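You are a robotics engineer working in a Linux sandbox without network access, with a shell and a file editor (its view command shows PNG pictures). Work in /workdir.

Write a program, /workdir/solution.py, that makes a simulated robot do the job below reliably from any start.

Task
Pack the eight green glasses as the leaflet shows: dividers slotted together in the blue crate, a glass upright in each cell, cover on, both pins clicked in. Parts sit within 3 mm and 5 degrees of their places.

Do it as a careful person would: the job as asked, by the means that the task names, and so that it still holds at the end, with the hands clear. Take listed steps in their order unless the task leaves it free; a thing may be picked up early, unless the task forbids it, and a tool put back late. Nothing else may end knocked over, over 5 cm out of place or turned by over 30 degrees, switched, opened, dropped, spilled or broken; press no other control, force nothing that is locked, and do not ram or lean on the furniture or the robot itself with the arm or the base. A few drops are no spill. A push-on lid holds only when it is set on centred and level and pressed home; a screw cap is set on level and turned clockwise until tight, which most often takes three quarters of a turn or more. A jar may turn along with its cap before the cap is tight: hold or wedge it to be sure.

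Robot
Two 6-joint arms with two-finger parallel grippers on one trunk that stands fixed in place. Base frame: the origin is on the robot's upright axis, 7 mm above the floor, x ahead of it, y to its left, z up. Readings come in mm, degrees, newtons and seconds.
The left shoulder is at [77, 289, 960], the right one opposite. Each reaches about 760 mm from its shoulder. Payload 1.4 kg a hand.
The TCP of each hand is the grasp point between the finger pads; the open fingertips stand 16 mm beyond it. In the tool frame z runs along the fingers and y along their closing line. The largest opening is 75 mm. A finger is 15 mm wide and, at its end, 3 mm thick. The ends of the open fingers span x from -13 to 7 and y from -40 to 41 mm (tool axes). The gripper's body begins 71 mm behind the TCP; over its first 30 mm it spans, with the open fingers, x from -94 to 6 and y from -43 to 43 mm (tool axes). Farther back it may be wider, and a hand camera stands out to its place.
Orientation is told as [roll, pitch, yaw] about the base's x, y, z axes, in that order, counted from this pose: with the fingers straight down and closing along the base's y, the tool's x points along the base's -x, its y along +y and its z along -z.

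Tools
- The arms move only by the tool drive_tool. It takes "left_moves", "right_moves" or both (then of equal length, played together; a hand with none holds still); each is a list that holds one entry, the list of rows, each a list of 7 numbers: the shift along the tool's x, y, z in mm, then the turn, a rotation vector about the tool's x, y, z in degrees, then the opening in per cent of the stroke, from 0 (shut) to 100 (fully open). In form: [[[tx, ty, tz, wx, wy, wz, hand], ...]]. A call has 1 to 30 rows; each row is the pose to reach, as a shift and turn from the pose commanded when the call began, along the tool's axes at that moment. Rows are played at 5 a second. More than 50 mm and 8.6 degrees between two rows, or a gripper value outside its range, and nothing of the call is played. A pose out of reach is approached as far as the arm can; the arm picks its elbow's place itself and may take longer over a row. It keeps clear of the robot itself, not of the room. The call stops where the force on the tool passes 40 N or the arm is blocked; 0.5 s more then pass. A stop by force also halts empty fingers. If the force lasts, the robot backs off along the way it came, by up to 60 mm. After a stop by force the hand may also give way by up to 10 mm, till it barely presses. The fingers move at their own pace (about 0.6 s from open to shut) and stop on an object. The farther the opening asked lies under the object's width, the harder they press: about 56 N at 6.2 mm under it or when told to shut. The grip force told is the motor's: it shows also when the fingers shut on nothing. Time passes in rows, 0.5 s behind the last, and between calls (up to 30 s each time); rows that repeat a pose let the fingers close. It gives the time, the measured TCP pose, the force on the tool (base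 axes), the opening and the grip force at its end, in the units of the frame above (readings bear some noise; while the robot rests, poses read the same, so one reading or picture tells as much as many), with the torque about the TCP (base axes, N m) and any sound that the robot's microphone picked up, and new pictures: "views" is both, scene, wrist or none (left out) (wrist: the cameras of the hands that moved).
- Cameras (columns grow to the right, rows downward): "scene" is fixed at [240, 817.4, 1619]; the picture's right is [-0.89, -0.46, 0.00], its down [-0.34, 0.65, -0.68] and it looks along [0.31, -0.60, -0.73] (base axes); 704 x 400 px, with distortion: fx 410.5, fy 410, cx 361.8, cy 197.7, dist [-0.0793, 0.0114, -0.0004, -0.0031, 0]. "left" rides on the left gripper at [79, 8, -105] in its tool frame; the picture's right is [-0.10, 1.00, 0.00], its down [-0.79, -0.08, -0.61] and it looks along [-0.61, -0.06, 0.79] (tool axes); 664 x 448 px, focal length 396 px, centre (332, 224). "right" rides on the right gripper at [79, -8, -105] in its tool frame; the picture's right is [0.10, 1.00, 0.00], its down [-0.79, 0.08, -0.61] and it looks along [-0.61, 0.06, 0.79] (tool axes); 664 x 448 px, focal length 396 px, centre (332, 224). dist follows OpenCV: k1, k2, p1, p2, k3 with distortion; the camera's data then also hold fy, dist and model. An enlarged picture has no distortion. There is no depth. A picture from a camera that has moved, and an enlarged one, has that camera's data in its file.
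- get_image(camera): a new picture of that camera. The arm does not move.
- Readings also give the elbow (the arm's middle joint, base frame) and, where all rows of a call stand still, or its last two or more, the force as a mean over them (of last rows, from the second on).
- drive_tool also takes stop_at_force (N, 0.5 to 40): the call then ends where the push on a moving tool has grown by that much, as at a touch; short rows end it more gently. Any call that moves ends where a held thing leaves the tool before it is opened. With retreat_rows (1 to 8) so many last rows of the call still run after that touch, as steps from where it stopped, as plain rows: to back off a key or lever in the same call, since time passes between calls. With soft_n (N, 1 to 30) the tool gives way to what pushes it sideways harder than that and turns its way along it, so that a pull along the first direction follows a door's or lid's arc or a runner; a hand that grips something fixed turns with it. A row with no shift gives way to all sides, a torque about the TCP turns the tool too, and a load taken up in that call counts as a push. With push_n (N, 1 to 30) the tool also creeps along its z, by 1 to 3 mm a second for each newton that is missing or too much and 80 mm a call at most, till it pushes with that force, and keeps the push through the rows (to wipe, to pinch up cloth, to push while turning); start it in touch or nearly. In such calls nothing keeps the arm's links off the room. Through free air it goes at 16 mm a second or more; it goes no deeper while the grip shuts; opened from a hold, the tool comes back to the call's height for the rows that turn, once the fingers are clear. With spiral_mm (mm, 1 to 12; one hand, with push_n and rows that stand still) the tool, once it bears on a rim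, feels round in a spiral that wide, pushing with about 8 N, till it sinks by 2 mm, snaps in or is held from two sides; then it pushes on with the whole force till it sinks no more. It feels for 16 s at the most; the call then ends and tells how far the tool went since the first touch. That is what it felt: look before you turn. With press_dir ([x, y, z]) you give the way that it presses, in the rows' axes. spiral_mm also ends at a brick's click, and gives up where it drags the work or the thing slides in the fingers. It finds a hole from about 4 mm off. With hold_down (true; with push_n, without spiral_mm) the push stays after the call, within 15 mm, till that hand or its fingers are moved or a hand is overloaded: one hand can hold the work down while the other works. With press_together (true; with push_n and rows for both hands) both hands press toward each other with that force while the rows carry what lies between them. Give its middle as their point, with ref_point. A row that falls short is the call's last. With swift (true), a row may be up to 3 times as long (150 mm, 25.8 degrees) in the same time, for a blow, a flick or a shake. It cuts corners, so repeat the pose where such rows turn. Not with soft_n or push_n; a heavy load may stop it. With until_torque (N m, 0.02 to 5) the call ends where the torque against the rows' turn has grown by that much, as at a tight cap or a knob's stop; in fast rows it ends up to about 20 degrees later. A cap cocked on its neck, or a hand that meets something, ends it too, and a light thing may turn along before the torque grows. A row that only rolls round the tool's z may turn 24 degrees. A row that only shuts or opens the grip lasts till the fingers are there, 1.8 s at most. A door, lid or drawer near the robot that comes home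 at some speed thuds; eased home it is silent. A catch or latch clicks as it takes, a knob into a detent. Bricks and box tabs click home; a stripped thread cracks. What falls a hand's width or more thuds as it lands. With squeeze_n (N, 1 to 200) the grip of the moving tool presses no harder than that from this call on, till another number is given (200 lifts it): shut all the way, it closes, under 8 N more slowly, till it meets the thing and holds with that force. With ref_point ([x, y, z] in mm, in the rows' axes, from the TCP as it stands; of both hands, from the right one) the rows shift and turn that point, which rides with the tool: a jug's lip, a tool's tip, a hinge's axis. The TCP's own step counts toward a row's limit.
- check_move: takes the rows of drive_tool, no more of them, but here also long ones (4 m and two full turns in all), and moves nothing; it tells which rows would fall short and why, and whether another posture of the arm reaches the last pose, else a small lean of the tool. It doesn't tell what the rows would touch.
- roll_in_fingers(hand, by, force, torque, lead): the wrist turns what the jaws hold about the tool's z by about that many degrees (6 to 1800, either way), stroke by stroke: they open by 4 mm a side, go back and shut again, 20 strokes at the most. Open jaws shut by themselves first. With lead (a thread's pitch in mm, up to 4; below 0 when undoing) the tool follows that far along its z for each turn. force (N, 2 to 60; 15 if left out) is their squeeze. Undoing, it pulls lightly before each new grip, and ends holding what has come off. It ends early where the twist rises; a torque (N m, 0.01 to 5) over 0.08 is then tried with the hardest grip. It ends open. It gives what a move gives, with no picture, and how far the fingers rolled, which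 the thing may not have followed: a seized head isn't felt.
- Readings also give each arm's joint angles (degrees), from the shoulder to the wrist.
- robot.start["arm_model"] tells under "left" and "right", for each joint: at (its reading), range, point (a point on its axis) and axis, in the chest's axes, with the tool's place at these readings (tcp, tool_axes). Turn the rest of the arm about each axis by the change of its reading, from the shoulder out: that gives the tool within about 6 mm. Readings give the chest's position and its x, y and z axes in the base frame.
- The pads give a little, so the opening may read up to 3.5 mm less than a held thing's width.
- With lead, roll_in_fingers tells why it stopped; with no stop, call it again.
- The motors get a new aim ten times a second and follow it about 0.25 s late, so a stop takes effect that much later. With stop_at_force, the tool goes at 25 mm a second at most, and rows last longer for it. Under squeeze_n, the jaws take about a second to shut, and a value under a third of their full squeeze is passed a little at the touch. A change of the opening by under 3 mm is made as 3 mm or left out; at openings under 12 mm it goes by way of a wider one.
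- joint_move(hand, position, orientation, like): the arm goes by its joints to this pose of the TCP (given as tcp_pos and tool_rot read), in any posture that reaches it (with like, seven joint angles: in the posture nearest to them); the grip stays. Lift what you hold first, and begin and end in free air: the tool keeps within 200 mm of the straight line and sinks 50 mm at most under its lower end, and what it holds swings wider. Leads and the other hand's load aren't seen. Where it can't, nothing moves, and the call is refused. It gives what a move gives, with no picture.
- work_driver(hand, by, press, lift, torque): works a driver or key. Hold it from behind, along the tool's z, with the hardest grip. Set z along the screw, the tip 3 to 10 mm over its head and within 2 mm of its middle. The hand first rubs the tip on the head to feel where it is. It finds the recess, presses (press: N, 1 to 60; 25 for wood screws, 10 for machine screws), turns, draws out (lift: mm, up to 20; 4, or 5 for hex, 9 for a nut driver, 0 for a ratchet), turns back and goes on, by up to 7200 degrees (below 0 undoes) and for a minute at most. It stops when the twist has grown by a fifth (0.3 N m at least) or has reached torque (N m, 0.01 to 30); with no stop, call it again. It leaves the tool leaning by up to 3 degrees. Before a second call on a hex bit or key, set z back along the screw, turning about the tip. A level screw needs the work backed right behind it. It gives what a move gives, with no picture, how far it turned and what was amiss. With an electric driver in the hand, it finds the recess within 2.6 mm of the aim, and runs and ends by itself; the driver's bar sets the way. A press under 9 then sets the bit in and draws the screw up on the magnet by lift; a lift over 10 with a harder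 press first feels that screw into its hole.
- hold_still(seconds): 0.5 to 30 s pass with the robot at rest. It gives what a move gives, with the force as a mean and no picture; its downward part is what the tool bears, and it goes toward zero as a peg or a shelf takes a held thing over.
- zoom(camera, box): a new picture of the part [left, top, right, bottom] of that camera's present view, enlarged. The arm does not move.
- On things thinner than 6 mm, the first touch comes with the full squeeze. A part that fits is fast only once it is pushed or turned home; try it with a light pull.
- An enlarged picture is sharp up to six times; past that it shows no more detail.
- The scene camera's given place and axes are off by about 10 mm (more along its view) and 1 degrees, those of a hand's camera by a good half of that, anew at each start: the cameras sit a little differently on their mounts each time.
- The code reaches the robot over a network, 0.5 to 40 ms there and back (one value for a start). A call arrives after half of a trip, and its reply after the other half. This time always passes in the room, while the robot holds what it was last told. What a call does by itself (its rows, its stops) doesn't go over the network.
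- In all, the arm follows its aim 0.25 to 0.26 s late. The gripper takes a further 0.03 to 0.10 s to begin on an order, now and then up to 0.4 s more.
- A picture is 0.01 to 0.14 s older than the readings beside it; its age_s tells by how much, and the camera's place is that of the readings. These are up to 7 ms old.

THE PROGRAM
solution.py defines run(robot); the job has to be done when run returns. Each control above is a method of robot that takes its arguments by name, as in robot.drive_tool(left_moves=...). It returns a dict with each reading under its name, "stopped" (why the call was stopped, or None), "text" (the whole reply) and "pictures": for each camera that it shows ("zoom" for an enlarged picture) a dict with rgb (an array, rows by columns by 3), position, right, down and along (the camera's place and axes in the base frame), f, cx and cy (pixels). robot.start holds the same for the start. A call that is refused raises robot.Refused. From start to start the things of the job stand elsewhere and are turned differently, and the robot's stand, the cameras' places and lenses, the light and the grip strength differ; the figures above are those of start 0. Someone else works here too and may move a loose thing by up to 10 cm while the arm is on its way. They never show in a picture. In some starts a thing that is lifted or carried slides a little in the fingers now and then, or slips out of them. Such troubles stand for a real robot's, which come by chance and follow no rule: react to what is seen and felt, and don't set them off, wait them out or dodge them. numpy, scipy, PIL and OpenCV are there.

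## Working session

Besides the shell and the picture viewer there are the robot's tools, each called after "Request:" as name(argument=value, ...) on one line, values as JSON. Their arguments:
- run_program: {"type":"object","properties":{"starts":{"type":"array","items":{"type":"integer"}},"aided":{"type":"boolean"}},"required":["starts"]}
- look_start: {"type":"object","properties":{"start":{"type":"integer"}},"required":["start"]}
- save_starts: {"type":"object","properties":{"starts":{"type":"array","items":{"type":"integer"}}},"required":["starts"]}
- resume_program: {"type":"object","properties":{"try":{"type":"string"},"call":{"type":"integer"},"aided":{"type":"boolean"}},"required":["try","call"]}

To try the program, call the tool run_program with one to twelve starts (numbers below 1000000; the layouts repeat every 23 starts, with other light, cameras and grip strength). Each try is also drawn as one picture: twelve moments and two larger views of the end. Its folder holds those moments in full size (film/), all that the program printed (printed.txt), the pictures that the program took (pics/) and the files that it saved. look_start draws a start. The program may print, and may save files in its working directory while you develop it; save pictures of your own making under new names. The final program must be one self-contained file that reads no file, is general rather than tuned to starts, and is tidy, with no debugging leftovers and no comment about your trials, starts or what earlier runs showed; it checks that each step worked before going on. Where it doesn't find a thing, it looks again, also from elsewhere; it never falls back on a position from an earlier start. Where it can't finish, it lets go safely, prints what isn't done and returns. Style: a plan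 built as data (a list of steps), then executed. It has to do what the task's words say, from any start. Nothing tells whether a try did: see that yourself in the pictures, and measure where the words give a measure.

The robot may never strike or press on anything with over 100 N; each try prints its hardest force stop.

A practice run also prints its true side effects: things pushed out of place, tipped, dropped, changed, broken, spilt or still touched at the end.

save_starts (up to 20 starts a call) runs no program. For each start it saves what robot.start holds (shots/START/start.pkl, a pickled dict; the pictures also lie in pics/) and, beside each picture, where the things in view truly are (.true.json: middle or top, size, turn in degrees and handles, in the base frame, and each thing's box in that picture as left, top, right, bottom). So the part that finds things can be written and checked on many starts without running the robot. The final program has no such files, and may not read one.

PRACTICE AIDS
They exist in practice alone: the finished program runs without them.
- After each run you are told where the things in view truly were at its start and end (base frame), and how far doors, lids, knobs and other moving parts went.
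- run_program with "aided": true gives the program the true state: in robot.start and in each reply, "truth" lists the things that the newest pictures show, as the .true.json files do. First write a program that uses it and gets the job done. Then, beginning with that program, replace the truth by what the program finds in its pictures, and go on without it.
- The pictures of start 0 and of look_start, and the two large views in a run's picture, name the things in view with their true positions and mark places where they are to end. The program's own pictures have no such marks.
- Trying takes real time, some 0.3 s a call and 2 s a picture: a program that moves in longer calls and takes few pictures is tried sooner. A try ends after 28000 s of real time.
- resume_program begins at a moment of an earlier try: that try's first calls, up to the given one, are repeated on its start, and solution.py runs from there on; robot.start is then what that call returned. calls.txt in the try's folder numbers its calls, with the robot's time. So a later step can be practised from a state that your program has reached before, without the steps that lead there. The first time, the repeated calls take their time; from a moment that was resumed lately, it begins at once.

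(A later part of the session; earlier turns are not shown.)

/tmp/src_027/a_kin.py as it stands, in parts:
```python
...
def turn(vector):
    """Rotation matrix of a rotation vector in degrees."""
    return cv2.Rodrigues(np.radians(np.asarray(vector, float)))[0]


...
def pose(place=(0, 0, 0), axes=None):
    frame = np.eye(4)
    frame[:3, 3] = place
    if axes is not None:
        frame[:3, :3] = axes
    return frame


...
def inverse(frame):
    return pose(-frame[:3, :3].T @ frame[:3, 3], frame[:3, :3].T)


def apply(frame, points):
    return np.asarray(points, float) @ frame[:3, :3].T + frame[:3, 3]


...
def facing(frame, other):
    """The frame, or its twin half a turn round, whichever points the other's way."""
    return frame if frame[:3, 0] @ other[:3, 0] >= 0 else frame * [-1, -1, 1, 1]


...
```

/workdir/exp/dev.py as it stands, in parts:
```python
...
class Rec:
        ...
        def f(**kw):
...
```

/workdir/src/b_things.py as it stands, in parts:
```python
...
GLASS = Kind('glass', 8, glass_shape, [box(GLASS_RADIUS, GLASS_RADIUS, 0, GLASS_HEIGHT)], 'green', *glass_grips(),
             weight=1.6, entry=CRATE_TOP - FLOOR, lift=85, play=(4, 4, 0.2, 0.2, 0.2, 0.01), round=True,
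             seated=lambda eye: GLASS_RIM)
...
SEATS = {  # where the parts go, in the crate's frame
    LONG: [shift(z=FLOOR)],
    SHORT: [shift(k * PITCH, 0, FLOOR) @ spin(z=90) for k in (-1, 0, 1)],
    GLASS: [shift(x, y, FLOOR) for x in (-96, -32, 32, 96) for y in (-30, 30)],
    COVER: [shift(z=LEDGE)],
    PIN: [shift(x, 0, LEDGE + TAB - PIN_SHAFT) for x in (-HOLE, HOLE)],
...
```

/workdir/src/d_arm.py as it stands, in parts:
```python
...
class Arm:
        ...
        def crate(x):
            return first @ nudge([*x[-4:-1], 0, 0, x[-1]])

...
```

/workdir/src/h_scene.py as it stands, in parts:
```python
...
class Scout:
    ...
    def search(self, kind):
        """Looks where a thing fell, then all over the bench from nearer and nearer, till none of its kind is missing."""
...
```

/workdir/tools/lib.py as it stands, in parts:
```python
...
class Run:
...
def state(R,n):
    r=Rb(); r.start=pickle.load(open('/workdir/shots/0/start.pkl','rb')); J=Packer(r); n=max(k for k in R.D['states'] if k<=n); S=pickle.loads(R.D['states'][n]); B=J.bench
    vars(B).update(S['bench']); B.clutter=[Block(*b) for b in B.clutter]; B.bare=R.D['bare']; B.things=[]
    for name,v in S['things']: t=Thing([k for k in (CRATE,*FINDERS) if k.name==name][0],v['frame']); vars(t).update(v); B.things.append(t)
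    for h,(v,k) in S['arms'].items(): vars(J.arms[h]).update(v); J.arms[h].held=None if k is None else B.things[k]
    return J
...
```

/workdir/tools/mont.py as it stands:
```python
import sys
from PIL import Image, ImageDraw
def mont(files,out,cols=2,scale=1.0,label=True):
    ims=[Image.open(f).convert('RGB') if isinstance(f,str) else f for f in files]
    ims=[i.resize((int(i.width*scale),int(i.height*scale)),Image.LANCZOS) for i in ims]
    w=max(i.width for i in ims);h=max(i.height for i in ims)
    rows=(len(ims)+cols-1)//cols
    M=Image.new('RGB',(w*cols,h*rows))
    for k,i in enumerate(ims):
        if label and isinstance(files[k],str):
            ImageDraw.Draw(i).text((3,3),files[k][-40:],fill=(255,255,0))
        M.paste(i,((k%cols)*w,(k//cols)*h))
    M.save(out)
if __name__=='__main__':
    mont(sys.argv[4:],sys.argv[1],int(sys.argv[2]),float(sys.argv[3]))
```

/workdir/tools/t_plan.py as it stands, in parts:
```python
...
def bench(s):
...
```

```bash
cd /workdir && cat src/d_arm.py; cat tools/lib.py
```

```text
# ---------------------------------------------------------------- one arm

class Trouble(Exception):
    """A step did not go as planned."""


STIFFNESS = np.radians([80.0, 80.0, 80.0, 10.0, 10.0, 10.0])  # N m per degree
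FRICTION = np.array([0.24, 0.33, 0.22, 0.16, 0.18, 0.18])  # degrees by which each joint trails its command
PLAY = 0.14  # degrees to either side by which the first joint's motor turns before the arm follows
# What makes the hand lie elsewhere than it is read: the foot's shift and tilt, the joints' offsets,
# the sag of three joints under their load, the first joint's play and the fingers' seat.
USUAL_ERRORS = np.r_[np.zeros(11), 0.03, 0.05, 0.25, -1.0, np.zeros(6)]
ERROR_SPREAD = np.r_[[5.0] * 3, [0.6] * 2, [1.0] * 3, [3.0] * 3, 0.02, 0.03, 0.15, 0.25, [1.0] * 3, [0.4] * 3]
Sighting = namedtuple('Sighting', 'joints lag crate weight')


def weight_torques(hand, joints):
    """The arm's own weight on shoulder, elbow and wrist, in N m."""
    _, at, axes = chain(hand, joints)
    places = np.array([(at[1] + at[2]) / 2, (at[2] + at[3]) / 2, 0.25 * at[3] + 0.75 * at[4] - 55 * axes[4],
                       at[4] + 55 * axes[5]])
    weights = np.array([1.47, 0.98, 0.47, 1.1]) * 0.00981
    out = np.array([axes[1, 1], -axes[1, 0], 0.0])
    return np.array([weights[k:] @ (places[k:] - at[k + 1]) @ out for k in range(3)])


def true_pose(hand, joints, lag, errors):
    true = joints + errors[5:11] + np.clip(lag, -0.35, 0.35) * np.r_[errors[14], [-0.08] * 5]
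    true[1:4] += errors[11:14] * weight_torques(hand, joints)
    foot = pose(ARM_FOOT[hand] + errors[:3], turn((errors[3], errors[4], 0))) @ pose(-ARM_FOOT[hand])
    return foot @ forward(hand, true) @ nudge(errors[15:])


def camera_pose(data):
    left, _, right = np.linalg.svd(np.array([data['right'], data['down'], data['along']]).T)
    return pose(data['position'], left @ right)


def eased(length):
    """Shares of a way that is `length` full rows long, with a gentle start and end."""
    steps = np.r_[0.4, np.ones(max(0, math.ceil(length - 1.1))), 0.5, 0.2] if length > 0.6 else np.ones(1)
    return np.cumsum(steps) / steps.sum()


class Arm:
    """Moves one hand to true poses in the room and takes its pictures."""

    def __init__(self, robot, hand):
        self.robot, self.hand = robot, hand
        self.errors, self.room = USUAL_ERRORS.copy(), np.eye(4)
        self.heard, self.bearing = '', 0.0
        self.read(robot.start)
        self.aim, self.opening = self.reading, self.width
        self.told_mount = inverse(self.reading) @ camera_pose(robot.start['pictures'][hand])
        self.mount = self.told_mount
        self.greys = []
        self.held = None
        self.grasp = self.hold = np.eye(4)  # the held thing's pose in the hand: as last seen well, and as last seen

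    def read(self, reply):
        self.reading = pose(reply[self.hand + '_tcp_pos'], axes_of(reply[self.hand + '_tool_rot']))
        self.width = reply[self.hand + '_gripper_width']
        self.posture = reply[self.hand + '_joint angles']
        self.heard += reply.get('text', '')
        self.bearing = np.clip(self.bearing, self.joints[0] - PLAY, self.joints[0] + PLAY)

    @property
    def joints(self):
        return backward(self.hand, self.reading)[0]

    @property
    def lag(self):
        """How far the first joint trails its motor, and the other motors their commands."""
        joints = self.joints
        return np.r_[joints[0] - self.bearing, backward(self.hand, self.aim)[0][1:] - joints[1:]]

    @property
    def tool(self):
        return self.room @ true_pose(self.hand, self.joints, self.lag, self.errors)

    @property
    def holding(self):
        return self.held is not None and self.width > 0.4 * self.held.kind.widths.min()

    def tool_at(self, joints):
        return self.room @ true_pose(self.hand, joints, np.zeros(6), self.errors)

    def reach(self, tools):
        """Roughly the joints for many true poses, and the room left to the arm's limits."""
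        foot = self.room @ pose(ARM_FOOT[self.hand] + self.errors[:3], turn((*self.errors[3:5], 0)))
        offsets = self.errors[5:11] + np.r_[0, self.errors[11:14] * [10, 5, 0.5], 0, 0]
        return backward(self.hand, pose(ARM_FOOT[self.hand]) @ inverse(foot) @ tools, offsets)

    def joints_for(self, goal):
        joints = self.reach(goal)[0]
        for _ in range(3):
            joints = joints + self.reach(goal)[0] - self.reach(self.tool_at(joints))[0]
        return joints

    def relax(self):
        """Commands the pose at which the hand is; after that the commanded pose is known exactly."""
        self.aim = self.reading
        with contextlib.suppress(self.robot.Refused):
            self.read(self.robot.joint_move(hand=self.hand, position=self.aim[:3, 3].tolist(),
                                            orientation=rpy_of(self.aim).tolist(), like=list(self.posture)))

    def play(self, aims, **options):
        """Commands these poses, one to a row."""
        path = [self.aim]
        for aim in aims:
            start, step = path[-1], difference(path[-1], aim)
            parts = max(1, math.ceil(max(np.linalg.norm(step[:3]) / 48, np.linalg.norm(step[3:]) / 8.3)))
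            path += [start @ nudge(step * (k + 1) / parts) for k in range(parts)]
        opening = float(np.clip(100 * self.opening / STROKE, 0, 100))
        for first in range(1, len(path), 30):
            rows = [difference(self.aim, aim).tolist() + [opening] for aim in path[first:first + 30]]
            reply = self.robot.drive_tool(**{self.hand + '_moves': [rows]}, **options)
            self.read(reply)
            self.aim = path[first:first + 30][-1]
            if reply['stopped'] or 'out of reach' in reply['text']:
                self.relax()
            if reply['stopped']:
                raise Trouble(f'the {self.hand} arm was stopped: {reply["stopped"]}')

    def give(self, joints, force, point=(0, 0, 0)):
        """How far the commands must lead the joints for this point of the tool to exert that force."""
        tool, at, axes = chain(self.hand, joints)
        return np.cross(axes, apply(tool, point) - at) @ force / 1000 / STIFFNESS

    def follow(self, way, **options):
        if self.held:
            middle = apply(self.hold, self.held.kind.middle)
            way = [joints + self.give(joints, UP * self.held.kind.weight, middle) for joints in way]
        self.play([forward(self.hand, joints) for joints in way], **options)

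    def slide(self, goal, pace=12.0):
        """Goes straight to a true pose, `pace` mm a row, leading each joint by its friction."""
        start = self.tool
        step = difference(start, goal)
        length = max(np.linalg.norm(step[:3]) / pace, np.linalg.norm(step[3:]) / 5)
        way = np.array([self.joints_for(start @ nudge(step * share)) for share in (0, *eased(length))])
        self.follow(way[1:] + np.clip((way[1:] - way[0]) / 0.1, -1, 1) * FRICTION)

    def misses(self, goal):
        """How far the hand, or each point of what it holds, is from where it would be at this pose."""
        points = apply(self.hold, self.held.kind.hull) if self.held else [(0, 0, 10)]
        return apply(goal, points) - apply(self.tool, points)

    def near(self, goal, within):
        misses = self.misses(goal)
        return np.hypot(*misses.T[:2]).max() < within and abs(misses[:, 2].mean()) < 1.5 * within

    def settle(self, goal, within=0.8, pace=12.0):
        """Goes to a true pose in free air until it is that near to it."""
        extra = np.zeros(3)
        for attempt in range(7):
            if self.near(goal, within + 0.08 * attempt):
                break
            extra += 0.4 * np.clip(self.misses(goal).mean(0), -3, 3) * (attempt > 0)
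            self.slide(pose(extra) @ goal, pace)

    def home_in(self, see_goal, within):
        """Looks and corrects until a picture shows the hand at the goal that `see_goal` finds in it."""
        for attempt in range(4):
            goal = see_goal(self.picture())
            if self.near(goal, within * (1.2 + 0.3 * attempt)):
                break
            self.settle(goal, within)
            if not self.near(goal, within + 2):  # something is in the way
                break

    def press(self, force, over=None):
        """Presses straight down with about this force, where the hand is or else right over that pose."""
        joints = self.joints if over is None else self.joints_for(shift(z=(self.tool - over)[2, 3]) @ over)
        lead = self.give(joints, -UP * force, (0, 0, 10))
        start, end = backward(self.hand, self.aim)[0], joints + lead + np.clip(lead, -FRICTION, FRICTION)
        self.follow([start + (end - start) * share for share in (*eased(abs(end - start).max() / 1.2), 1)])

    def grip(self, width, **options):
        rows = 2 + int(abs(width - self.width) / 20)
        self.opening = width
        self.play([self.aim] * rows, **options)

    def picture(self, box=None):
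        if box is None:
            data = self.robot.get_image(camera=self.hand)['pictures'][self.hand]
            self.reading = camera_pose(data) @ inverse(self.told_mount)
            grey = np.median(np.asarray(data['rgb'])[-10:, 260:400].reshape(-1, 3), 0) + 1.0
            self.greys.append(grey / grey.mean())
        else:
            data = self.robot.zoom(camera=self.hand, box=box)['pictures']['zoom']
        picture = Picture(data, self.tool @ self.mount, 1 / np.median(self.greys, 0))
        picture.hide([apply(self.tool, hull) for hull in gripper_hulls(self.width)])
        return picture

    def find_fingers(self):
        """Learns from the open fingers' outline how the camera sits on the hand."""
        picture = self.picture()
        picture.eye, picture.clear[:] = self.told_mount, 1
        edges = finger_edges(self.width)
        for offset in sorted(lattice(*box(15, 15, -10, 10), 5), key=np.linalg.norm):
            guess = pose(self.told_mount[:3, :3] @ (offset * [1, 1, 2]))
            found = fit([picture], lambda eye: edges, guess, (8, 8, 8, 0.3, 0.3, 0.3), (16, 10, 6, 3, 2))
            if found.share > 0.82:
                self.mount = inverse(found.frame) @ self.told_mount
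                return True
        return False

    def sighting(self, seen, spread):
        """A record of the crate's pose in the camera's frame, from where the arm is now."""
        spread = spread * 0.5 + np.diag([0.3, 0.3, 0.3, 0.06, 0.06, 0.06]) ** 2
        return Sighting(self.joints, self.lag, self.mount @ seen, np.linalg.cholesky(np.linalg.inv(spread)).T)

    def calibrate(self, sightings):
        """Finds the arm's errors with which all sightings show one level crate; gives it and their misses."""
        def seen(errors):
            return [true_pose(self.hand, s.joints, s.lag, errors) @ s.crate for s in sightings]

        first = levelled(seen(self.errors)[-1])

        def crate(x):
            return first @ nudge([*x[-4:-1], 0, 0, x[-1]])

        def misses(x):
            return [difference(facing(crate(x), frame), frame) for frame in seen(USUAL_ERRORS + x[:-4] * ERROR_SPREAD)]

        def cost(x):
            return np.concatenate([s.weight @ miss for s, miss in zip(sightings, misses(x))] + [x[:-4]])

        def lengths(costs):
            return np.linalg.norm(costs[:6 * len(sightings)].reshape(-1, 6), axis=1)

        x = np.r_[(self.errors - USUAL_ERRORS) / ERROR_SPREAD, np.zeros(4)]
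        for robust in (False, False, True, True):
            now = cost(x)
            slopes = np.array([(cost(x + step) - now) / 0.01 for step in 0.01 * np.eye(len(x))]).T
            trust = np.ones(len(now))
            if robust:
                trust[:6 * len(sightings)] = np.repeat(1 / np.hypot(1, lengths(now) / 5), 6)
            x -= np.linalg.lstsq(slopes * trust[:, None], now * trust, rcond=None)[0]
        self.errors = USUAL_ERRORS + x[:-4] * ERROR_SPREAD
        return crate(x), lengths(cost(x))
import sys,pickle,json,glob,os,time
os.environ.setdefault('OMP_NUM_THREADS','1'); os.environ.setdefault('OPENBLAS_NUM_THREADS','1')
sys.path.insert(0,'/workdir/tools')
for _f in sorted(glob.glob('/workdir/src/*.py')): exec(compile(open(_f).read(),_f,'exec'))
from PIL import Image
from mont import mont
np.set_printoptions(precision=2,suppress=True,linewidth=200)
def load(run):
    log=pickle.load(open(run+'/log.pkl','rb')); out=[]; last={}
    F={c:sorted(glob.glob(f'{run}/pics/*_{c}.png'),key=lambda f:int(os.path.basename(f).split('_')[0])) for c in ('left','right','scene','zoom')}
    for i,(name,kw,r) in enumerate(log):
        if 'left_tcp_pos' in r or 'right_tcp_pos' in r: last={**last,**r}
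        for c,p in (r.get('pictures') or {}).items():
            f=F[c].pop(0) if F[c] else ''
            out.append(dict(i=i,cam=c,of=kw.get('camera',c),file=f,p=p,state=last,truth=r.get('truth')))
    return log,out
def rgb(d): return np.array(Image.open(d['file']).convert('RGB'))
def camT(p):
    U,_,V=np.linalg.svd(np.array([p['right'],p['down'],p['along']]).T); return pose(p['position'],U@V)
def draw(pic,items,z=1,box=None,clear=False,text=None):
    im=np.clip(as_float(pic),0,255).astype(np.uint8)
    if clear: im=np.where(pic.clear[...,None]>0,im,im//2+np.uint8([60,0,60]))
    l,t,r,b=box or (0,0,664,448)
    v=cv2.resize(im[t:b,l:r],None,fx=z,fy=z,interpolation=cv2.INTER_CUBIC)
    for k,(shape,T) in enumerate(items):
        e=shape(apply(inverse(T),pic.eye[:3,3])); X=apply(T,e.points)
        for u in pic.project(X):
            x,y=((u-[l,t]+.5)*z-.5).round().astype(int)
            if 0<=x<v.shape[1] and 0<=y<v.shape[0]: v[y:y+2,x:x+2]=(255,0,255) if e.cue[0]!=RED else (0,255,255)
    if text: cv2.putText(v,text,(4,14),0,.5,(255,255,0),1)
    return Image.fromarray(v)
def drawfit(pic,shape,T,size=(664,448),reach=2.5,text=None,pad=12):
    e=shape(apply(inverse(T),pic.eye[:3,3]));X=apply(T,e.points);vis=pic.sees(X);U=pic.project(X)[vis]
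    if not len(U): U=pic.project(X)
    lo=np.maximum(U.min(0)-pad,0);hi=np.minimum(U.max(0)+pad,[664,448]);z=min(np.array(size)/np.maximum(hi-lo,10))
    v=cv2.warpAffine(np.clip(as_float(pic),0,255).astype(np.uint8),np.array([[z,0,-lo[0]*z],[0,z,-lo[1]*z]]),size,flags=cv2.INTER_CUBIC)
    s=seek_edges(pic,shape,T,reach);good=set()
    if s: er,_=misfit(pic,T,*s[:3]);good={tuple(x) for x in s[0][abs(er)<.4*reach]}
    for u,x in zip(U,e.points[vis]):
        a,b=((u-lo)*z).round().astype(int);v[max(b-1,0):b+1,max(a-1,0):a+1]=(0,255,0) if tuple(x) in good else (255,0,255)
    if text: cv2.putText(v,text,(4,14),0,.45,(255,255,0),1)
    return Image.fromarray(v)
class Run:
    def __init__(s,run):
        s.run=run if '/' in run else sorted(glob.glob(f'runs/*_start{run}'))[-1]; s.D=pickle.load(open(s.run+'/dev.pkl','rb')); s.P=s.D['pics']
        F={c:sorted(glob.glob(f'{s.run}/pics/*_{c}.png'),key=lambda f:int(os.path.basename(f).split('_')[0])) for c in ('left','right','zoom')}
        for c in F:
            mine=[d for d in s.P if d['cam']==c]
            fs=F[c][len(F[c])-len(mine):] if len(F[c])>=len(mine) else F[c][(c!='zoom'):]
            for d,f in zip(mine,fs): d['file']=f
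    def pic(s,k):
        d=s.P[k]; p=Picture(dict(rgb=rgb(d),f=d['f'],cx=d['c'][0]+.5,cy=d['c'][1]+.5),d['eye'],d['gains']); p.clear=cv2.imdecode(d['clear'],0); p.d=d; p.k=k; return p
    def marks(s,n): return [(s.pic(k),T) for m,k,T in s.D['marks'] if m==n]
def plane(p,T,o,a,b,ra,rb,z,step=5):
    A,Bv=np.meshgrid(np.arange(*ra,1/z),np.arange(rb[1],rb[0],-1/z)); X=np.array(o)+A[...,None]*np.array(a)+Bv[...,None]*np.array(b)
    v=np.clip(sample(as_float(p),p.project(apply(T,X)),cv2.INTER_CUBIC),0,255).astype(np.uint8)
    for x in range(-(-int(ra[0])//step)*step,int(ra[1]),step):
        i=int(round((x-ra[0])*z))
        if x%(2*step)==0: cv2.putText(v,str(x),(i-10,10),0,.35,(0,255,255),1)
        for y in range(-(-int(rb[0])//step)*step,int(rb[1]),step):
            j=int(round((rb[1]-y)*z)); v[j:j+2,i:i+2]=(255,0,255)
            if y%(2*step)==0: cv2.putText(v,str(y),(0,j+4),0,.35,(0,255,255),1)
    return Image.fromarray(v)
def mapview(B,pics,extra=()):
    G=FINE; acc=np.zeros(G.xy.shape[:2]+(3,)); w=np.zeros(G.xy.shape[:2])
    for p in pics:
        for c in range(3): f,s=G.flatten(p,as_float(p)[...,c],B.table); acc[...,c]+=f
        w+=s
    im=np.ascontiguousarray(np.clip(acc/np.maximum(w,1e-3)[...,None],0,255).astype(np.uint8))
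    cs,_=cv2.findContours(cv2.resize((B.bare>0).astype(np.uint8),im.shape[1::-1]),cv2.RETR_LIST,cv2.CHAIN_APPROX_NONE); cv2.drawContours(im,cs,-1,(0,255,0),1)
    for col,bl in (((255,0,255),B.clutter),((255,255,0),B.blocks()),((255,0,0),extra)):
        for f,h,*_ in bl:
            P=(apply(f,corners(-h,h))[:,:2]-G.corner)/G.cell; cv2.polylines(im,[cv2.convexHull(P[:,::-1].round().astype(np.int32))],True,col,1)
    return Image.fromarray(im[::-1,::-1][40:,100:-130])
class Rb: pass
def state(R,n):
    r=Rb(); r.start=pickle.load(open('/workdir/shots/0/start.pkl','rb')); J=Packer(r); n=max(k for k in R.D['states'] if k<=n); S=pickle.loads(R.D['states'][n]); B=J.bench
    vars(B).update(S['bench']); B.clutter=[Block(*b) for b in B.clutter]; B.bare=R.D['bare']; B.things=[]
    for name,v in S['things']: t=Thing([k for k in (CRATE,*FINDERS) if k.name==name][0],v['frame']); vars(t).update(v); B.things.append(t)
    for h,(v,k) in S['arms'].items(): vars(J.arms[h]).update(v); J.arms[h].held=None if k is None else B.things[k]
    return J
def track(R,name):
    last=None
    for k,d in enumerate(R.P):
        now=[(t['centre'],t['yaw'],t['tilt']) for t in d['truth'] or [] if name in t['name']]
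        if now and (last is None or any(min(np.linalg.norm(np.subtract(a[0],b[0])) for b in last)>2.5 for a in now)): print('p%d c%d'%(k,d['n']),now); last=now
```

```bash
cd /workdir; sed -n 1,60p src/b_shapes.py
```

```text
# ---------------------------------------------------------------- shapes
# A shape tells which of its edges an eye sees. An edge sample is a point, the edge's direction,
# the side on which its cue is the stronger, and that cue.

Edges = namedtuple('Edges', 'points along side cue')
ANY, BRIGHT, DARK, YELLOW, RED, GREEN, RIM = range(7)
CUE_WEIGHTS = np.array([[0, 0, 0, 0], [0.58, 0.58, 0.58, 0], [-0.75, -0.55, -0.2, 0], [0.4, 0.3, -0.7, 0],
                        [0, -0.7, -0.7, 0], [0, 0, 0, 1], [0, 0, 0, 1]], np.float32)


def join(groups):
    return Edges(*(np.concatenate(column) for column in zip(*groups)))


def keep(edges, chosen):
    return Edges(*(column[chosen] for column in edges))


def line(start, end, side, cue, step=4.5):
    start, end = np.array(start, float), np.array(end, float)
    count = max(1, round(np.linalg.norm(end - start) / step))
    points = start + np.outer((np.arange(count) + 0.5) / count, end - start)
    return Edges(points, np.tile(unit(end - start), (count, 1)), np.tile(side, (count, 1)), np.full(count, cue))


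def circle(centre, radius, sign, cue, count):
    angle = (np.arange(count) + 0.5) * 2 * np.pi / count
    out = np.stack([np.cos(angle), np.sin(angle), 0 * angle], 1)
    return Edges(centre + radius * out, np.cross(UP, out), sign * out, np.full(count, cue))


def mirrored(edges, *axes):
    for axis in axes:
        flip = 1 - 2 * np.eye(3)[axis]
        edges = join([edges, Edges(edges.points * flip, edges.along * flip, edges.side * flip, edges.cue)])
    return edges


def box(length, width, low, high):
    return (-length, -width, low), (length, width, high)


def corners(low, high):
    return np.array(list(itertools.product(*zip(low, high))), float)


def unhidden(edges, eye, blocks):
    """The edge samples whose line of sight passes through none of the boxes."""
    sight = unit(eye - edges.points)[:, None] + 1e-9
    near = (blocks[:, 0] + 0.05 - edges.points[:, None]) / sight
    far = (blocks[:, 1] - 0.05 - edges.points[:, None]) / sight
    enter, leave = np.minimum(near, far).max(-1), np.maximum(near, far).min(-1)
    return keep(edges, ~(leave > np.maximum(enter, 0) + 0.1).any(1))


def paired(*blocks):
    """Boxes (low, high) and their twins half a turn round."""
    blocks = np.array(blocks, float)
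    return np.sort(np.concatenate([blocks, blocks * [-1, -1, 1]]), axis=1)
```

```bash
cd /workdir && cat > tools/gl2.py <<'EOF'
from lib import *
import re
A=[]
for run in sorted(sum((glob.glob(f'/workdir/runs/{a}*') for a in sys.argv[1:]),[])):
    R=Run(run); seen=None; fits=[]
    if 'states' not in R.D: continue
    for l in open(run+'/out.txt'):
        m=re.search(r'TAKE (\w+) (\w+).*lean (\d+).*grip (\d+)',l)
        if m: kind=m[2]; lean=int(m[3]); grip=int(m[4])
        m=re.search(r'p(\d+)\] offer -> True.* (\S+)$',l)
        if m: ko=int(m[1]); h=float(m[2])
        m=re.search(r'fit see_held (\S+) (\d+)',l)
        if m: sh=(float(m[1]),int(m[2]))
        m=re.search(r'fit seat_seen .*\[(.*)\]',l)
        if m: seen=np.array(m[1].split(),float)[:2]
        m=re.search(r'\[(\d+) .*insert -> TRUE \[array\(\[(.*?)\]',l)
        if m and kind=='glass':
            v=np.array(m[2].split(','),float)[:3]; C=state(R,int(m[1])).bench.crate.frame; F=R.P[ko]['tool']@R.P[ko]['hold']
            T=min((t for t in R.P[ko]['truth'] if 'dessert' in t['name']),key=lambda t:np.linalg.norm(t['centre']-apply(F,GLASS.middle)))
            A.append(np.hypot(*seen))
            if np.hypot(*seen)>1.9: print(run[-11:],m[1],'p%d'%ko,'lean',-55+5*grip,'seen',seen,'h',h,'share',sh,'est tilt',np.degrees(F[2,:2]),'true tilt',T['tilt'])
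A=np.array(A); print(len(A),[(t,(A>t).sum()) for t in (1.2,1.5,1.8,2,2.3,3)])
EOF
python3 tools/gl2.py 025 026 027
```

```text
/025_start0 380 p109 lean 15 seen [1.2 1.5] h 0.5 share (0.88, 50) est tilt [0.7  0.08] true tilt 0
/025_start0 500 p133 lean 30 seen [1.4 1.9] h 0.2 share (0.74, 42) est tilt [ 0.52 -0.17] true tilt 1
/025_start0 580 p148 lean 35 seen [4.  0.2] h 0.9 share (0.6, 77) est tilt [ 1.2  -0.17] true tilt 0
/025_start0 1436 p299 lean 0 seen [-1.2  1.6] h 0.7 share (0.59, 35) est tilt [-0.33 -0.1 ] true tilt 1
/025_start0 3154 p604 lean 0 seen [-1.2 -1.8] h 1.0 share (0.84, 52) est tilt [ 0.33 -0.97] true tilt 1
/025_start0 3242 p622 lean 20 seen [2.2 1.3] h 0.8 share (0.7, 38) est tilt [0.83 0.33] true tilt 0
025_start10 415 p105 lean 10 seen [ 2.8 -1.2] h 1.0 share (0.98, 53) est tilt [ 0.51 -0.23] true tilt 0
025_start10 455 p112 lean 10 seen [2.1 1.2] h 1.1 share (0.98, 51) est tilt [0.1  0.48] true tilt 1
025_start10 543 p131 lean -5 seen [-0.1  2.1] h 1.3 share (0.85, 53) est tilt [-0.32  0.3 ] true tilt 1
025_start10 623 p147 lean 25 seen [ 2.  -1.9] h 0.6 share (0.68, 36) est tilt [0.67 0.09] true tilt 0
025_start10 658 p154 lean 20 seen [ 0.8 -2.9] h 0.4 share (0.72, 39) est tilt [0.39 0.17] true tilt 0
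025_start10 734 p169 lean 25 seen [ 2.3 -0.4] h 1.0 share (0.66, 37) est tilt [0.86 0.06] true tilt 1
025_start11 449 p120 lean 25 seen [3.4 0.6] h 0.9 share (0.69, 38) est tilt [0.68 0.11] true tilt 1
/025_start2 297 p85 lean 0 seen [-2.1 -0.4] h 0.5 share (0.82, 47) est tilt [0.2  0.69] true tilt 1
/025_start2 334 p93 lean 10 seen [ 2.1 -0.4] h 1.3 share (0.89, 48) est tilt [0.79 0.28] true tilt 0
/025_start2 413 p109 lean 10 seen [1.9 1.7] h 0.7 share (0.96, 49) est tilt [0.67 0.01] true tilt 0
/025_start3 564 p137 lean 45 seen [6.  0.1] h 0.4 share (0.37, 48) est tilt [1.   0.18] true tilt 0
/025_start4 444 p119 lean 35 seen [ 2.1 -0.7] h 1.0 share (0.53, 30) est tilt [ 1.09 -0.69] true tilt 1
/025_start4 483 p127 lean 30 seen [-0.6 -2.2] h -0.2 share (0.61, 34) est tilt [0.49 0.01] true tilt 0
/025_start4 516 p134 lean 0 seen [0.6 2.3] h 0.3 share (0.76, 47) est tilt [ 0.24 -0.04] true tilt 1
/025_start5 365 p102 lean 15 seen [ 2.4 -0.1] h 0.7 share (0.86, 49) est tilt [0.24 0.01] true tilt 1
/025_start5 400 p109 lean 15 seen [3.1 0.3] h 1.3 share (0.91, 49) est tilt [ 0.39 -0.06] true tilt 1
/025_start5 435 p116 lean 15 seen [ 1.3 -1.5] h 0.8 share (0.79, 41) est tilt [0.45 0.04] true tilt 1
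/025_start5 517 p132 lean 15 seen [ 2.3 -0. ] h 0.5 share (0.78, 42) est tilt [ 0.43 -0.01] true tilt 1
/025_start6 374 p105 lean 15 seen [1.3 1.8] h 1.3 share (0.71, 36) est tilt [0.61 0.22] true tilt 0
/025_start6 445 p120 lean 20 seen [1.4 1.4] h 1.5 share (0.7, 38) est tilt [0.3 0.2] true tilt 0
/025_start6 565 p145 lean 20 seen [ 1.9 -1.3] h 1.0 share (0.72, 38) est tilt [ 0.71 -0.54] true tilt 0
/025_start6 599 p152 lean 20 seen [6.3 0.1] h 2.3 share (0.6, 32) est tilt [ 0.87 -0.37] true tilt 0
026_start10 439 p131 lean 10 seen [1.7 1.5] h 1.5 share (0.83, 45) est tilt [0.61 0.99] true tilt 1
026_start11 274 p91 lean 15 seen [-2.  -0.2] h 0.4 share (0.69, 38) est tilt [ 0.14 -0.18] true tilt 1
026_start12 482 p147 lean 35 seen [2.3 0.3] h 1.4 share (0.41, 54) est tilt [0.29 0.11] true tilt 0
026_start12 525 p158 lean 35 seen [-3.2 -0.3] h 0.8 share (0.33, 43) est tilt [0.3  0.02] true tilt 1
026_start12 565 p168 lean 20 seen [-2.1 -0.6] h 0.5 share (0.6, 32) est tilt [0.37 0.32] true tilt 1
026_start13 356 p109 lean 25 seen [ 2.3 -1.2] h 1.7 share (0.64, 35) est tilt [0.39 0.16] true tilt 1
026_start14 301 p95 lean 25 seen [4.9 0.7] h 2.2 share (0.64, 34) est tilt [0.44 0.02] true tilt 1
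026_start14 415 p127 lean 25 seen [-2.9  0.1] h 1.6 share (0.47, 26) est tilt [ 0.45 -0.22] true tilt 0
026_start16 417 p128 lean 20 seen [-2.8  0.2] h 1.7 share (0.55, 31) est tilt [0.3 0.1] true tilt 1
026_start16 502 p150 lean 20 seen [-5.1  0.4] h 1.7 share (0.51, 28) est tilt [ 0.41 -0.03] true tilt 0
026_start16 602 p173 lean 30 seen [-4.6  1. ] h 1.0 share (0.18, 10) est tilt [0.78 0.15] true tilt 1
026_start16 704 p197 lean 35 seen [6.  0.4] h 1.4 share (0.4, 22) est tilt [ 0.75 -0.05] true tilt 0
026_start17 481 p144 lean 25 seen [-2.5  0.7] h 1.0 share (0.6, 33) est tilt [ 0.6  -0.04] true tilt 1
026_start17 554 p165 lean 30 seen [-2.7 -0.4] h 1.0 share (0.43, 24) est tilt [ 0.21 -0.25] true tilt 1
026_start18 356 p112 lean 25 seen [-6.8 -0.8] h 2.0 share (0.56, 31) est tilt [0.24 0.02] true tilt 1
026_start18 476 p147 lean 30 seen [-2.9  0.6] h 1.4 share (0.47, 27) est tilt [0.25 0.05] true tilt 0
027_start11 477 p144 lean 35 seen [ 2.  -0.6] h 0.8 share (0.31, 41) est tilt [ 0.82 -0.12] true tilt 1
027_start11 616 p182 lean 40 seen [-2.9 -0.9] h 0.5 share (0.42, 24) est tilt [0.72 0.08] true tilt 5
027_start11 719 p209 lean 30 seen [-2.4 -0.2] h 0.9 share (0.52, 29) est tilt [ 0.97 -0.21] true tilt 1
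027_start13 527 p156 lean 35 seen [-5.1 -0.7] h -0.4 share (0.29, 15) est tilt [0.81 0.12] true tilt 1
027_start18 477 p142 lean 30 seen [-3.7  0.2] h 0.8 share (0.3, 17) est tilt [0.53 0.11] true tilt 2
027_start18 575 p164 lean 35 seen [ 2.6 -0.1] h 1.2 share (0.2, 26) est tilt [ 0.36 -0.09] true tilt 1
027_start26 250 p80 lean 5 seen [-0.5 -2.1] h 1.2 share (0.84, 46) est tilt [-0.17  0.19] true tilt 1
027_start37 384 p128 lean 25 seen [-2. -1.] h 0.4 share (0.49, 26) est tilt [ 0.5  -0.23] true tilt 0
027_start37 424 p139 lean 35 seen [ 2.6 -1.1] h 1.0 share (0.39, 50) est tilt [ 0.3 -0.2] true tilt 0
027_start37 558 p175 lean 40 seen [-0.9 -1.7] h 1.0 share (0.29, 39) est tilt [ 0.74 -0.26] true tilt 2
027_start39 613 p158 lean 20 seen [-3.8  0.2] h 1.2 share (0.33, 19) est tilt [0.59 0.04] true tilt 0
027_start39 649 p168 lean -10 seen [ 1.1 -1.6] h 1.6 share (0.8, 51) est tilt [-0.33 -0.14] true tilt 1
027_start39 787 p202 lean 35 seen [-2.  -0.6] h 0.7 share (0.43, 24) est tilt [0.69 0.11] true tilt 1
225 [(1.2, np.int64(105)), (1.5, np.int64(75)), (1.8, np.int64(63)), (2, np.int64(51)), (2.3, np.int64(36)), (3, np.int64(17))]
```

```bash
cd /workdir && cat > tools/gl2.py <<'EOF'
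from lib import *
import re
A=[]
def rel(d,C0,near):
    c=[t for t in d['truth'] if 'blue glass' in t['name']][0]; C=facing(pose((*c['centre'][:2],c['foot_top_z'][0]),turn((0,0,c['yaw']))),C0)
    return min((apply(inverse(C),(*t['centre'][:2],t['foot_top_z'][0])) for t in d['truth'] if 'dessert' in t['name']),key=lambda v:np.linalg.norm(v-near))
for run in sorted(sum((glob.glob(f'/workdir/runs/{a}*') for a in sys.argv[1:]),[])):
    R=Run(run); seen=None; fits=[]
    if 'states' not in R.D: continue
    for l in open(run+'/out.txt'):
        m=re.search(r'TAKE (\w+) (\w+).*lean (\d+).*grip (\d+)',l)
        if m: kind=m[2]; lean=int(m[3]); grip=int(m[4]); sh=[]
        m=re.search(r'p(\d+)\] offer -> True.* (\S+)$',l)
        if m: ko=int(m[1]); h=float(m[2])
        m=re.search(r'fit see_held (\S+) (\d+) \[(.*)\]',l)
        if m: sh.append('%s:%.1f'%(m[1],float(m[3].split()[0])))
        m=re.search(r'fit seat_seen .*\[(.*)\]',l)
        if m: seen=np.array(m[1].split(),float)[:2]
        m=re.search(r'\[(\d+) .*insert -> TRUE \[array\(\[(.*?)\]',l)
        if m and kind=='glass':
            v=np.array(m[2].split(','),float)[:3]; C=[f[3] for f in R.D['fits'] if f[1]=='see_crate' and f[0]<=ko][-1]; F=R.P[ko]['tool']@R.P[ko]['hold']; L=inverse(C)@F
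            seat=min(SEATS[GLASS],key=lambda s:np.linalg.norm(s[:3,3]-L[:3,3]))[:3,3]
            b=L[:3,:3].T@(rel(R.P[ko],C,L[:3,3])-seat); a=L[:3,:3].T@v
            A.append([-55+5*grip,*b[:2],*(a-b)[:2],*seen])
            if np.hypot(*seen)>2.2: print(run[-11:],m[1],'p%d'%ko,'lean',-55+5*grip,'seen',seen,'true before',b.round(1),'moved',(a-b)[:2].round(1),*sh)
A=np.array(A)
for lo,hi in ((-60,8),(8,18),(18,28),(28,90)):
    m=(A[:,0]>=lo)&(A[:,0]<hi); print(lo,m.sum(),np.median(A[m,1:],0),A[m,1:].std(0))
EOF
python3 tools/gl2.py 026 027
```

```text
026_start10 439 p131 lean 10 seen [1.7 1.5] true before [ 1.9  0.7 -0. ] moved [-0.8 -0.6] 0.96:-1.6 0.94:-0.0 0.94:0.1 0.93:0.0 0.91:0.2 0.83:0.1 0.89:-0.1 0.83:0.0
026_start12 482 p147 lean 35 seen [2.3 0.3] true before [4.2 1.2 1. ] moved [-1.4 -0.3] 0.77:-1.3 0.81:-2.9 0.68:-1.2 0.69:-0.7 0.63:-0.3 0.52:0.1 0.39:-0.8 0.41:-0.7
026_start12 525 p158 lean 35 seen [-3.2 -0.3] true before [-1.3  0.4  1. ] moved [-1.4 -0. ] 0.64:-0.9 0.80:-0.9 0.66:-0.5 0.70:-0.3 0.52:-2.9 0.32:-2.0 0.33:-2.3
026_start13 356 p109 lean 25 seen [ 2.3 -1.2] true before [-5.5 -0.7  1. ] moved [ 7.2 -0.6] 0.84:-4.0 0.71:-4.2 0.82:-4.0 0.84:-4.0 0.60:-4.0 0.61:-4.9 0.54:-6.9 0.64:-2.2
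026_start14 301 p95 lean 25 seen [4.9 0.7] true before [-2.3  0.3  0. ] moved [6.1 0.4] 0.83:-3.1 0.72:-3.2 0.65:-3.0 0.69:-3.0 0.69:-3.7 0.63:-3.5 0.62:-3.9 0.64:-1.1
026_start14 415 p127 lean 25 seen [-2.9  0.1] true before [-1.1  0.4  1. ] moved [-1.2  0.5] 0.82:-2.4 0.75:-1.1 0.85:-2.7 0.85:0.2 0.56:0.2 0.45:-0.0 0.47:-0.0 0.47:0.2
026_start16 417 p128 lean 20 seen [-2.8  0.2] true before [-0.5  0.9  2. ] moved [-3.1 -0.7] 0.84:-2.1 0.80:-1.7 0.76:-1.2 0.80:-0.9 0.53:-1.2 0.64:-1.1 0.55:-1.3
026_start16 502 p150 lean 20 seen [-5.1  0.4] true before [-4.1  1.1  3. ] moved [-1.4  0.4] 0.78:-3.9 0.81:-3.8 0.78:-3.6 0.81:-3.7 0.58:-6.8 0.36:-0.5 0.51:-6.6
026_start16 602 p173 lean 30 seen [-4.6  1. ] true before [-3.5  0.8  1. ] moved [-1.3  0.6] 0.80:-5.4 0.80:-4.5 0.80:-4.7 0.78:-6.4 0.47:-6.7 0.18:-0.2 0.18:-0.1
026_start16 704 p197 lean 35 seen [6.  0.4] true before [ 5.5  0.5 -0.1] moved [-0.  0.] 0.74:-3.3 0.59:-0.8 0.63:-1.5 0.61:-4.0 0.66:-1.5 0.69:-1.3 0.52:-0.2 0.42:0.2 0.35:-0.2 0.40:-0.2
026_start17 481 p144 lean 25 seen [-2.5  0.7] true before [ 1.5 -1.3 -0. ] moved [-4.5  2.4] 0.72:-1.7 0.68:-0.6 0.78:-2.3 0.77:-1.0 0.69:-2.4 0.61:-3.9 0.60:-1.5 0.60:-4.2
026_start17 554 p165 lean 30 seen [-2.7 -0.4] true before [-1.4 -0.1  1. ] moved [-1.4 -0.1] 0.69:-1.5 0.70:-1.7 0.78:-1.6 0.75:-1.8 0.62:-1.3 0.43:-1.7
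026_start18 356 p112 lean 25 seen [-6.8 -0.8] true before [-6.6  0.8  3. ] moved [-0.  0.] 0.85:-3.1 0.85:-3.7 0.85:-3.6 0.70:-1.7 0.35:-0.7 0.35:-0.4 0.53:-6.9 0.56:-6.7
026_start18 476 p147 lean 30 seen [-2.9  0.6] true before [-0.3  0.5  2. ] moved [-2.7  0.9] 0.84:0.6 0.82:0.4 0.81:0.5 0.84:0.4 0.49:0.5 0.39:0.0 0.47:0.1
027_start11 616 p182 lean 40 seen [-2.9 -0.9] true before [ 0.9  0.6 -0. ] moved [-3.9 -1.8] 0.77:-4.1 0.63:-4.8 0.69:-0.8 0.67:-0.6 0.43:-0.8 0.39:-0.2 0.42:-0.2
027_start11 719 p209 lean 30 seen [-2.4 -0.2] true before [-1.1 -0.5  1. ] moved [-1.4  0.2] 0.79:0.4 0.77:0.4 0.84:0.6 0.84:0.6 0.73:0.2 0.61:0.5 0.47:0.5 0.52:0.3
027_start13 527 p156 lean 35 seen [-5.1 -0.7] true before [-3.6  0.3  0. ] moved [-0.4 -1.4] 0.85:-2.8 0.74:-5.4 0.70:-2.8 0.62:-5.7 0.75:-3.3 0.74:-3.1 0.46:-7.3 0.29:-0.7
027_start18 477 p142 lean 30 seen [-3.7  0.2] true before [-1.2  0.1  0. ] moved [-2.2  0.1] 0.62:-0.9 0.75:-1.3 0.75:-1.2 0.70:-0.5 0.45:-1.9 0.32:-0.1 0.30:-0.5
027_start18 575 p164 lean 35 seen [ 2.6 -0.1] true before [ 2.9  0.2 -0. ] moved [-0.   0.1] 0.78:2.6 0.61:0.8 0.65:0.9 0.79:3.9 0.70:3.7 0.35:-0.0 0.20:0.8
027_start37 384 p128 lean 25 seen [-2. -1.] true before [-2.6 -1.3  0. ] moved [-0.4  0.9] 0.81:-3.1 0.85:-3.4 0.87:0.0 0.85:0.1 0.61:0.2 0.50:0.4 0.49:0.2
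027_start37 424 p139 lean 35 seen [ 2.6 -1.1] true before [ 2.4 -0.9 -0. ] moved [-0.4  0.9] 0.62:-0.6 0.76:-1.8 0.64:-1.2 0.60:-0.9 0.48:0.5 0.40:0.3 0.39:0.3
027_start39 613 p158 lean 20 seen [-3.8  0.2] true before [-3.5 -0.6  2. ] moved [-0.6  0.9] 0.69:-1.0 0.78:-1.9 0.76:-1.3 0.83:-2.3 0.61:-2.7 0.56:-2.8 0.50:-3.9 0.33:-0.1
-60 30 [-0.3  -0.03 -0.02 -0.01 -0.3   0.1 ] [0.63 0.68 0.59 0.72 0.52 0.68]
8 32 [ 0.04  0.31 -0.61 -0.01 -0.6   0.15] [0.77 0.74 0.6  0.51 0.71 0.47]
18 42 [-0.36  0.09 -0.48  0.02 -0.4   0.1 ] [1.72 0.65 1.9  0.7  1.82 0.53]
28 35 [-0.2   0.28 -0.9   0.   -0.7  -0.1 ] [1.99 0.5  1.33 0.71 2.22 0.75]
```

```bash
cd /workdir && cat tools/v.py; grep -n "" runs/027_start13/out.txt | awk -F'[][ ]' '$2>=480 && $2<=530' | cut -d: -f2- | cut -c1-170; python3 tools/v.py runs/027_start13:148,149,150,153,155,156
```

```text
"""v.py [-s scale] [-c cols] run:k[:l,t,r,b] ... : pictures with their logged fits"""
from lib import *
a=sys.argv[1:]; sc=1.; cols=3; raw=False
while a[0][0]=='-':
    if a[0]=='-s': sc=float(a[1]); a=a[2:]
    elif a[0]=='-c': cols=int(a[1]); a=a[2:]
    elif a[0]=='-r': raw=True; a=a[1:]
ims=[]; runs={}
for x in a:
    r,ks,*bx=x.split(':'); R=runs.get(r) or runs.setdefault(r,Run(r))
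    for k in map(int,ks.split(',')):
        p=R.pic(k); bb=tuple(map(int,bx[0].split(','))) if bx else None
        items=[] if raw else [((lambda eye,e=Edges(**e):keep(e,p.sees(apply(f,e.points))) if False else e),f) for kk,who,e,f,g in R.D.get('fits',[]) if kk==k and len(e['cue'])]
        ims.append(draw(p,items,z=664/(bb[2]-bb[0]) if bb else 1,box=bb,text=f'{r}:{k}'))
mont(ims,'view/a.png',min(cols,len(ims)),sc)
[481 674s p145]   fit see_crate 0.92 348 [ 0.6  0.   0.7  0.1 -0.1 -0. ]
[481 674s p145]   fit seat_seen 0.92 44 [ 1.5  0.7  0.  -0.   0.  -0. ]
[481 674s p145] insert -> TRUE [array([-2.5,  0.2,  0. ,  0. ])]
[481 674s p145] CARRY glass 2 call 481 cpu 37
[483 677s p146] ROUTE call 483 cpu 37
[483 677s p146] TAKE right glass [591.5  -7.4 775.5] tilt 0 lean 35 cost 2.6 grip 18
[485 681s p147]   fit see_thing 0.74 58 [-1.   0.5 -0.5  0.  -0.1 -0. ]
[489 686s p148]   fit see_thing 0.52 39 [ 0.5  0.3 -0.5  0.2  0.3  0. ]
[493 693s p149]   fit see_held 0.85 107 [-2.8  0.6 -4.   0.6 -0.9 -0.8]
[493 693s p149] see_held -> width 45.5 true-est [ 1.  -2.6 -0. ] yaw -19.2 tilt 1/2.3
[493 693s p149] take -> width 45.5 lag [-0.1 -0.4  0.2 -0.8  0.1 -0. ]
[495 696s p150]   fit see_held 0.74 93 [-5.4  0.6 -2.4  0.2  1.1 -0.5]
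[495 696s p150] see_held -> width 45.5 true-est [-0.4 -1.9 -0.7] yaw -18.8 tilt 1/0.9
[495 696s p150]   fit see_crate 0.92 128 [-0.   0.9  0.5 -0.1  0.1 -0.2]
[500 703s p151]   fit see_held 0.70 37 [-2.8 -0.1 -2.8  0.  -2.9  0.1]
[500 703s p151] see_held -> width 45.5 true-est [0.3 1.  0.7] yaw -19.5 tilt 2/4.7
[500 703s p151]   fit see_crate 0.93 121 [-0.2 -0.5 -0.7 -0.1  0.   0.1]
[504 706s p152]   fit see_held 0.62 78 [-5.7 -0.1 -2.2 -0.4  1.3  0.4]
[504 706s p152] see_held -> width 45.5 true-est [ 1.   0.9 -1.4] yaw -19.1 tilt 2/3.7
[504 706s p152]   fit see_crate 0.94 118 [-0.3 -0.3  0.5 -0.   0.   0.1]
[508 709s p153]   fit see_held 0.75 40 [-3.3 -0.2 -2.7  0.  -2.3  0.1]
[508 709s p153] see_held -> width 45.5 true-est [-0.7 -0.1  1.1] yaw -19.0 tilt 2/4.3
[508 709s p153]   fit see_crate 0.93 119 [ 0.2  0.1 -0.6 -0.  -0.   0. ]
[514 714s p154]   fit see_held 0.74 40 [-3.1 -0.  -2.8  0.1 -2.5 -0. ]
[514 714s p154] see_held -> width 45.5 true-est [-0.5  0.5 -0.5] yaw -19.0 tilt 1/1.1
[514 714s p154]   fit see_crate 0.95 123 [-0.1  0.4  1.1  0.   0.  -0. ]
[517 717s p155]   fit see_held 0.46 58 [-7.3  0.1  0.6 -0.3 -0.8  0.2]
[517 717s p155] see_held -> width 45.5 true-est [ 3.1 -2.3  2.2] yaw -19.1 tilt 2/1.0
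[517 717s p155]   fit see_crate 0.91 122 [ 0.4  0.1 -1.   0.   0.  -0.1]
[522 722s p156]   fit see_held 0.29 15 [-0.7  0.2 -0.4 -0.3  0.1  0.1]
[522 722s p156] see_held -> width 45.5 true-est [ 3.2 -2.3  0.4] yaw -19.1 tilt 1/0.7
[522 722s p156]   fit see_crate 0.90 111 [-0.4 -0.2 -0.   0.   0.   0.1]
[522 722s p156] offer -> True (0, 0, 0) -0.4
[527 731s p157]   fit see_crate 0.85 322 [ 0.8  5.1  1.4  0.5 -0.2 -0.1]
[527 731s p157]   fit seat_seen 0.77 37 [-5.1 -0.7  0.   0.  -0.   0. ]
[527 731s p157] insert -> TRUE [array([ 3.8, -1.8,  0. ,  0. ])]
[527 731s p157] CARRY glass 2 call 527 cpu 39
[527 731s p157] ROUTE call 527 cpu 39
[528 737s p157] TAKE left glass [337.1 226.5 771.7] tilt 1 lean 5 cost 1.7 grip 10
[530 740s p158]   fit see_crate 0.90 301 [ 0.  -5.4 -1.2 -0.5 -0.   0. ]
```

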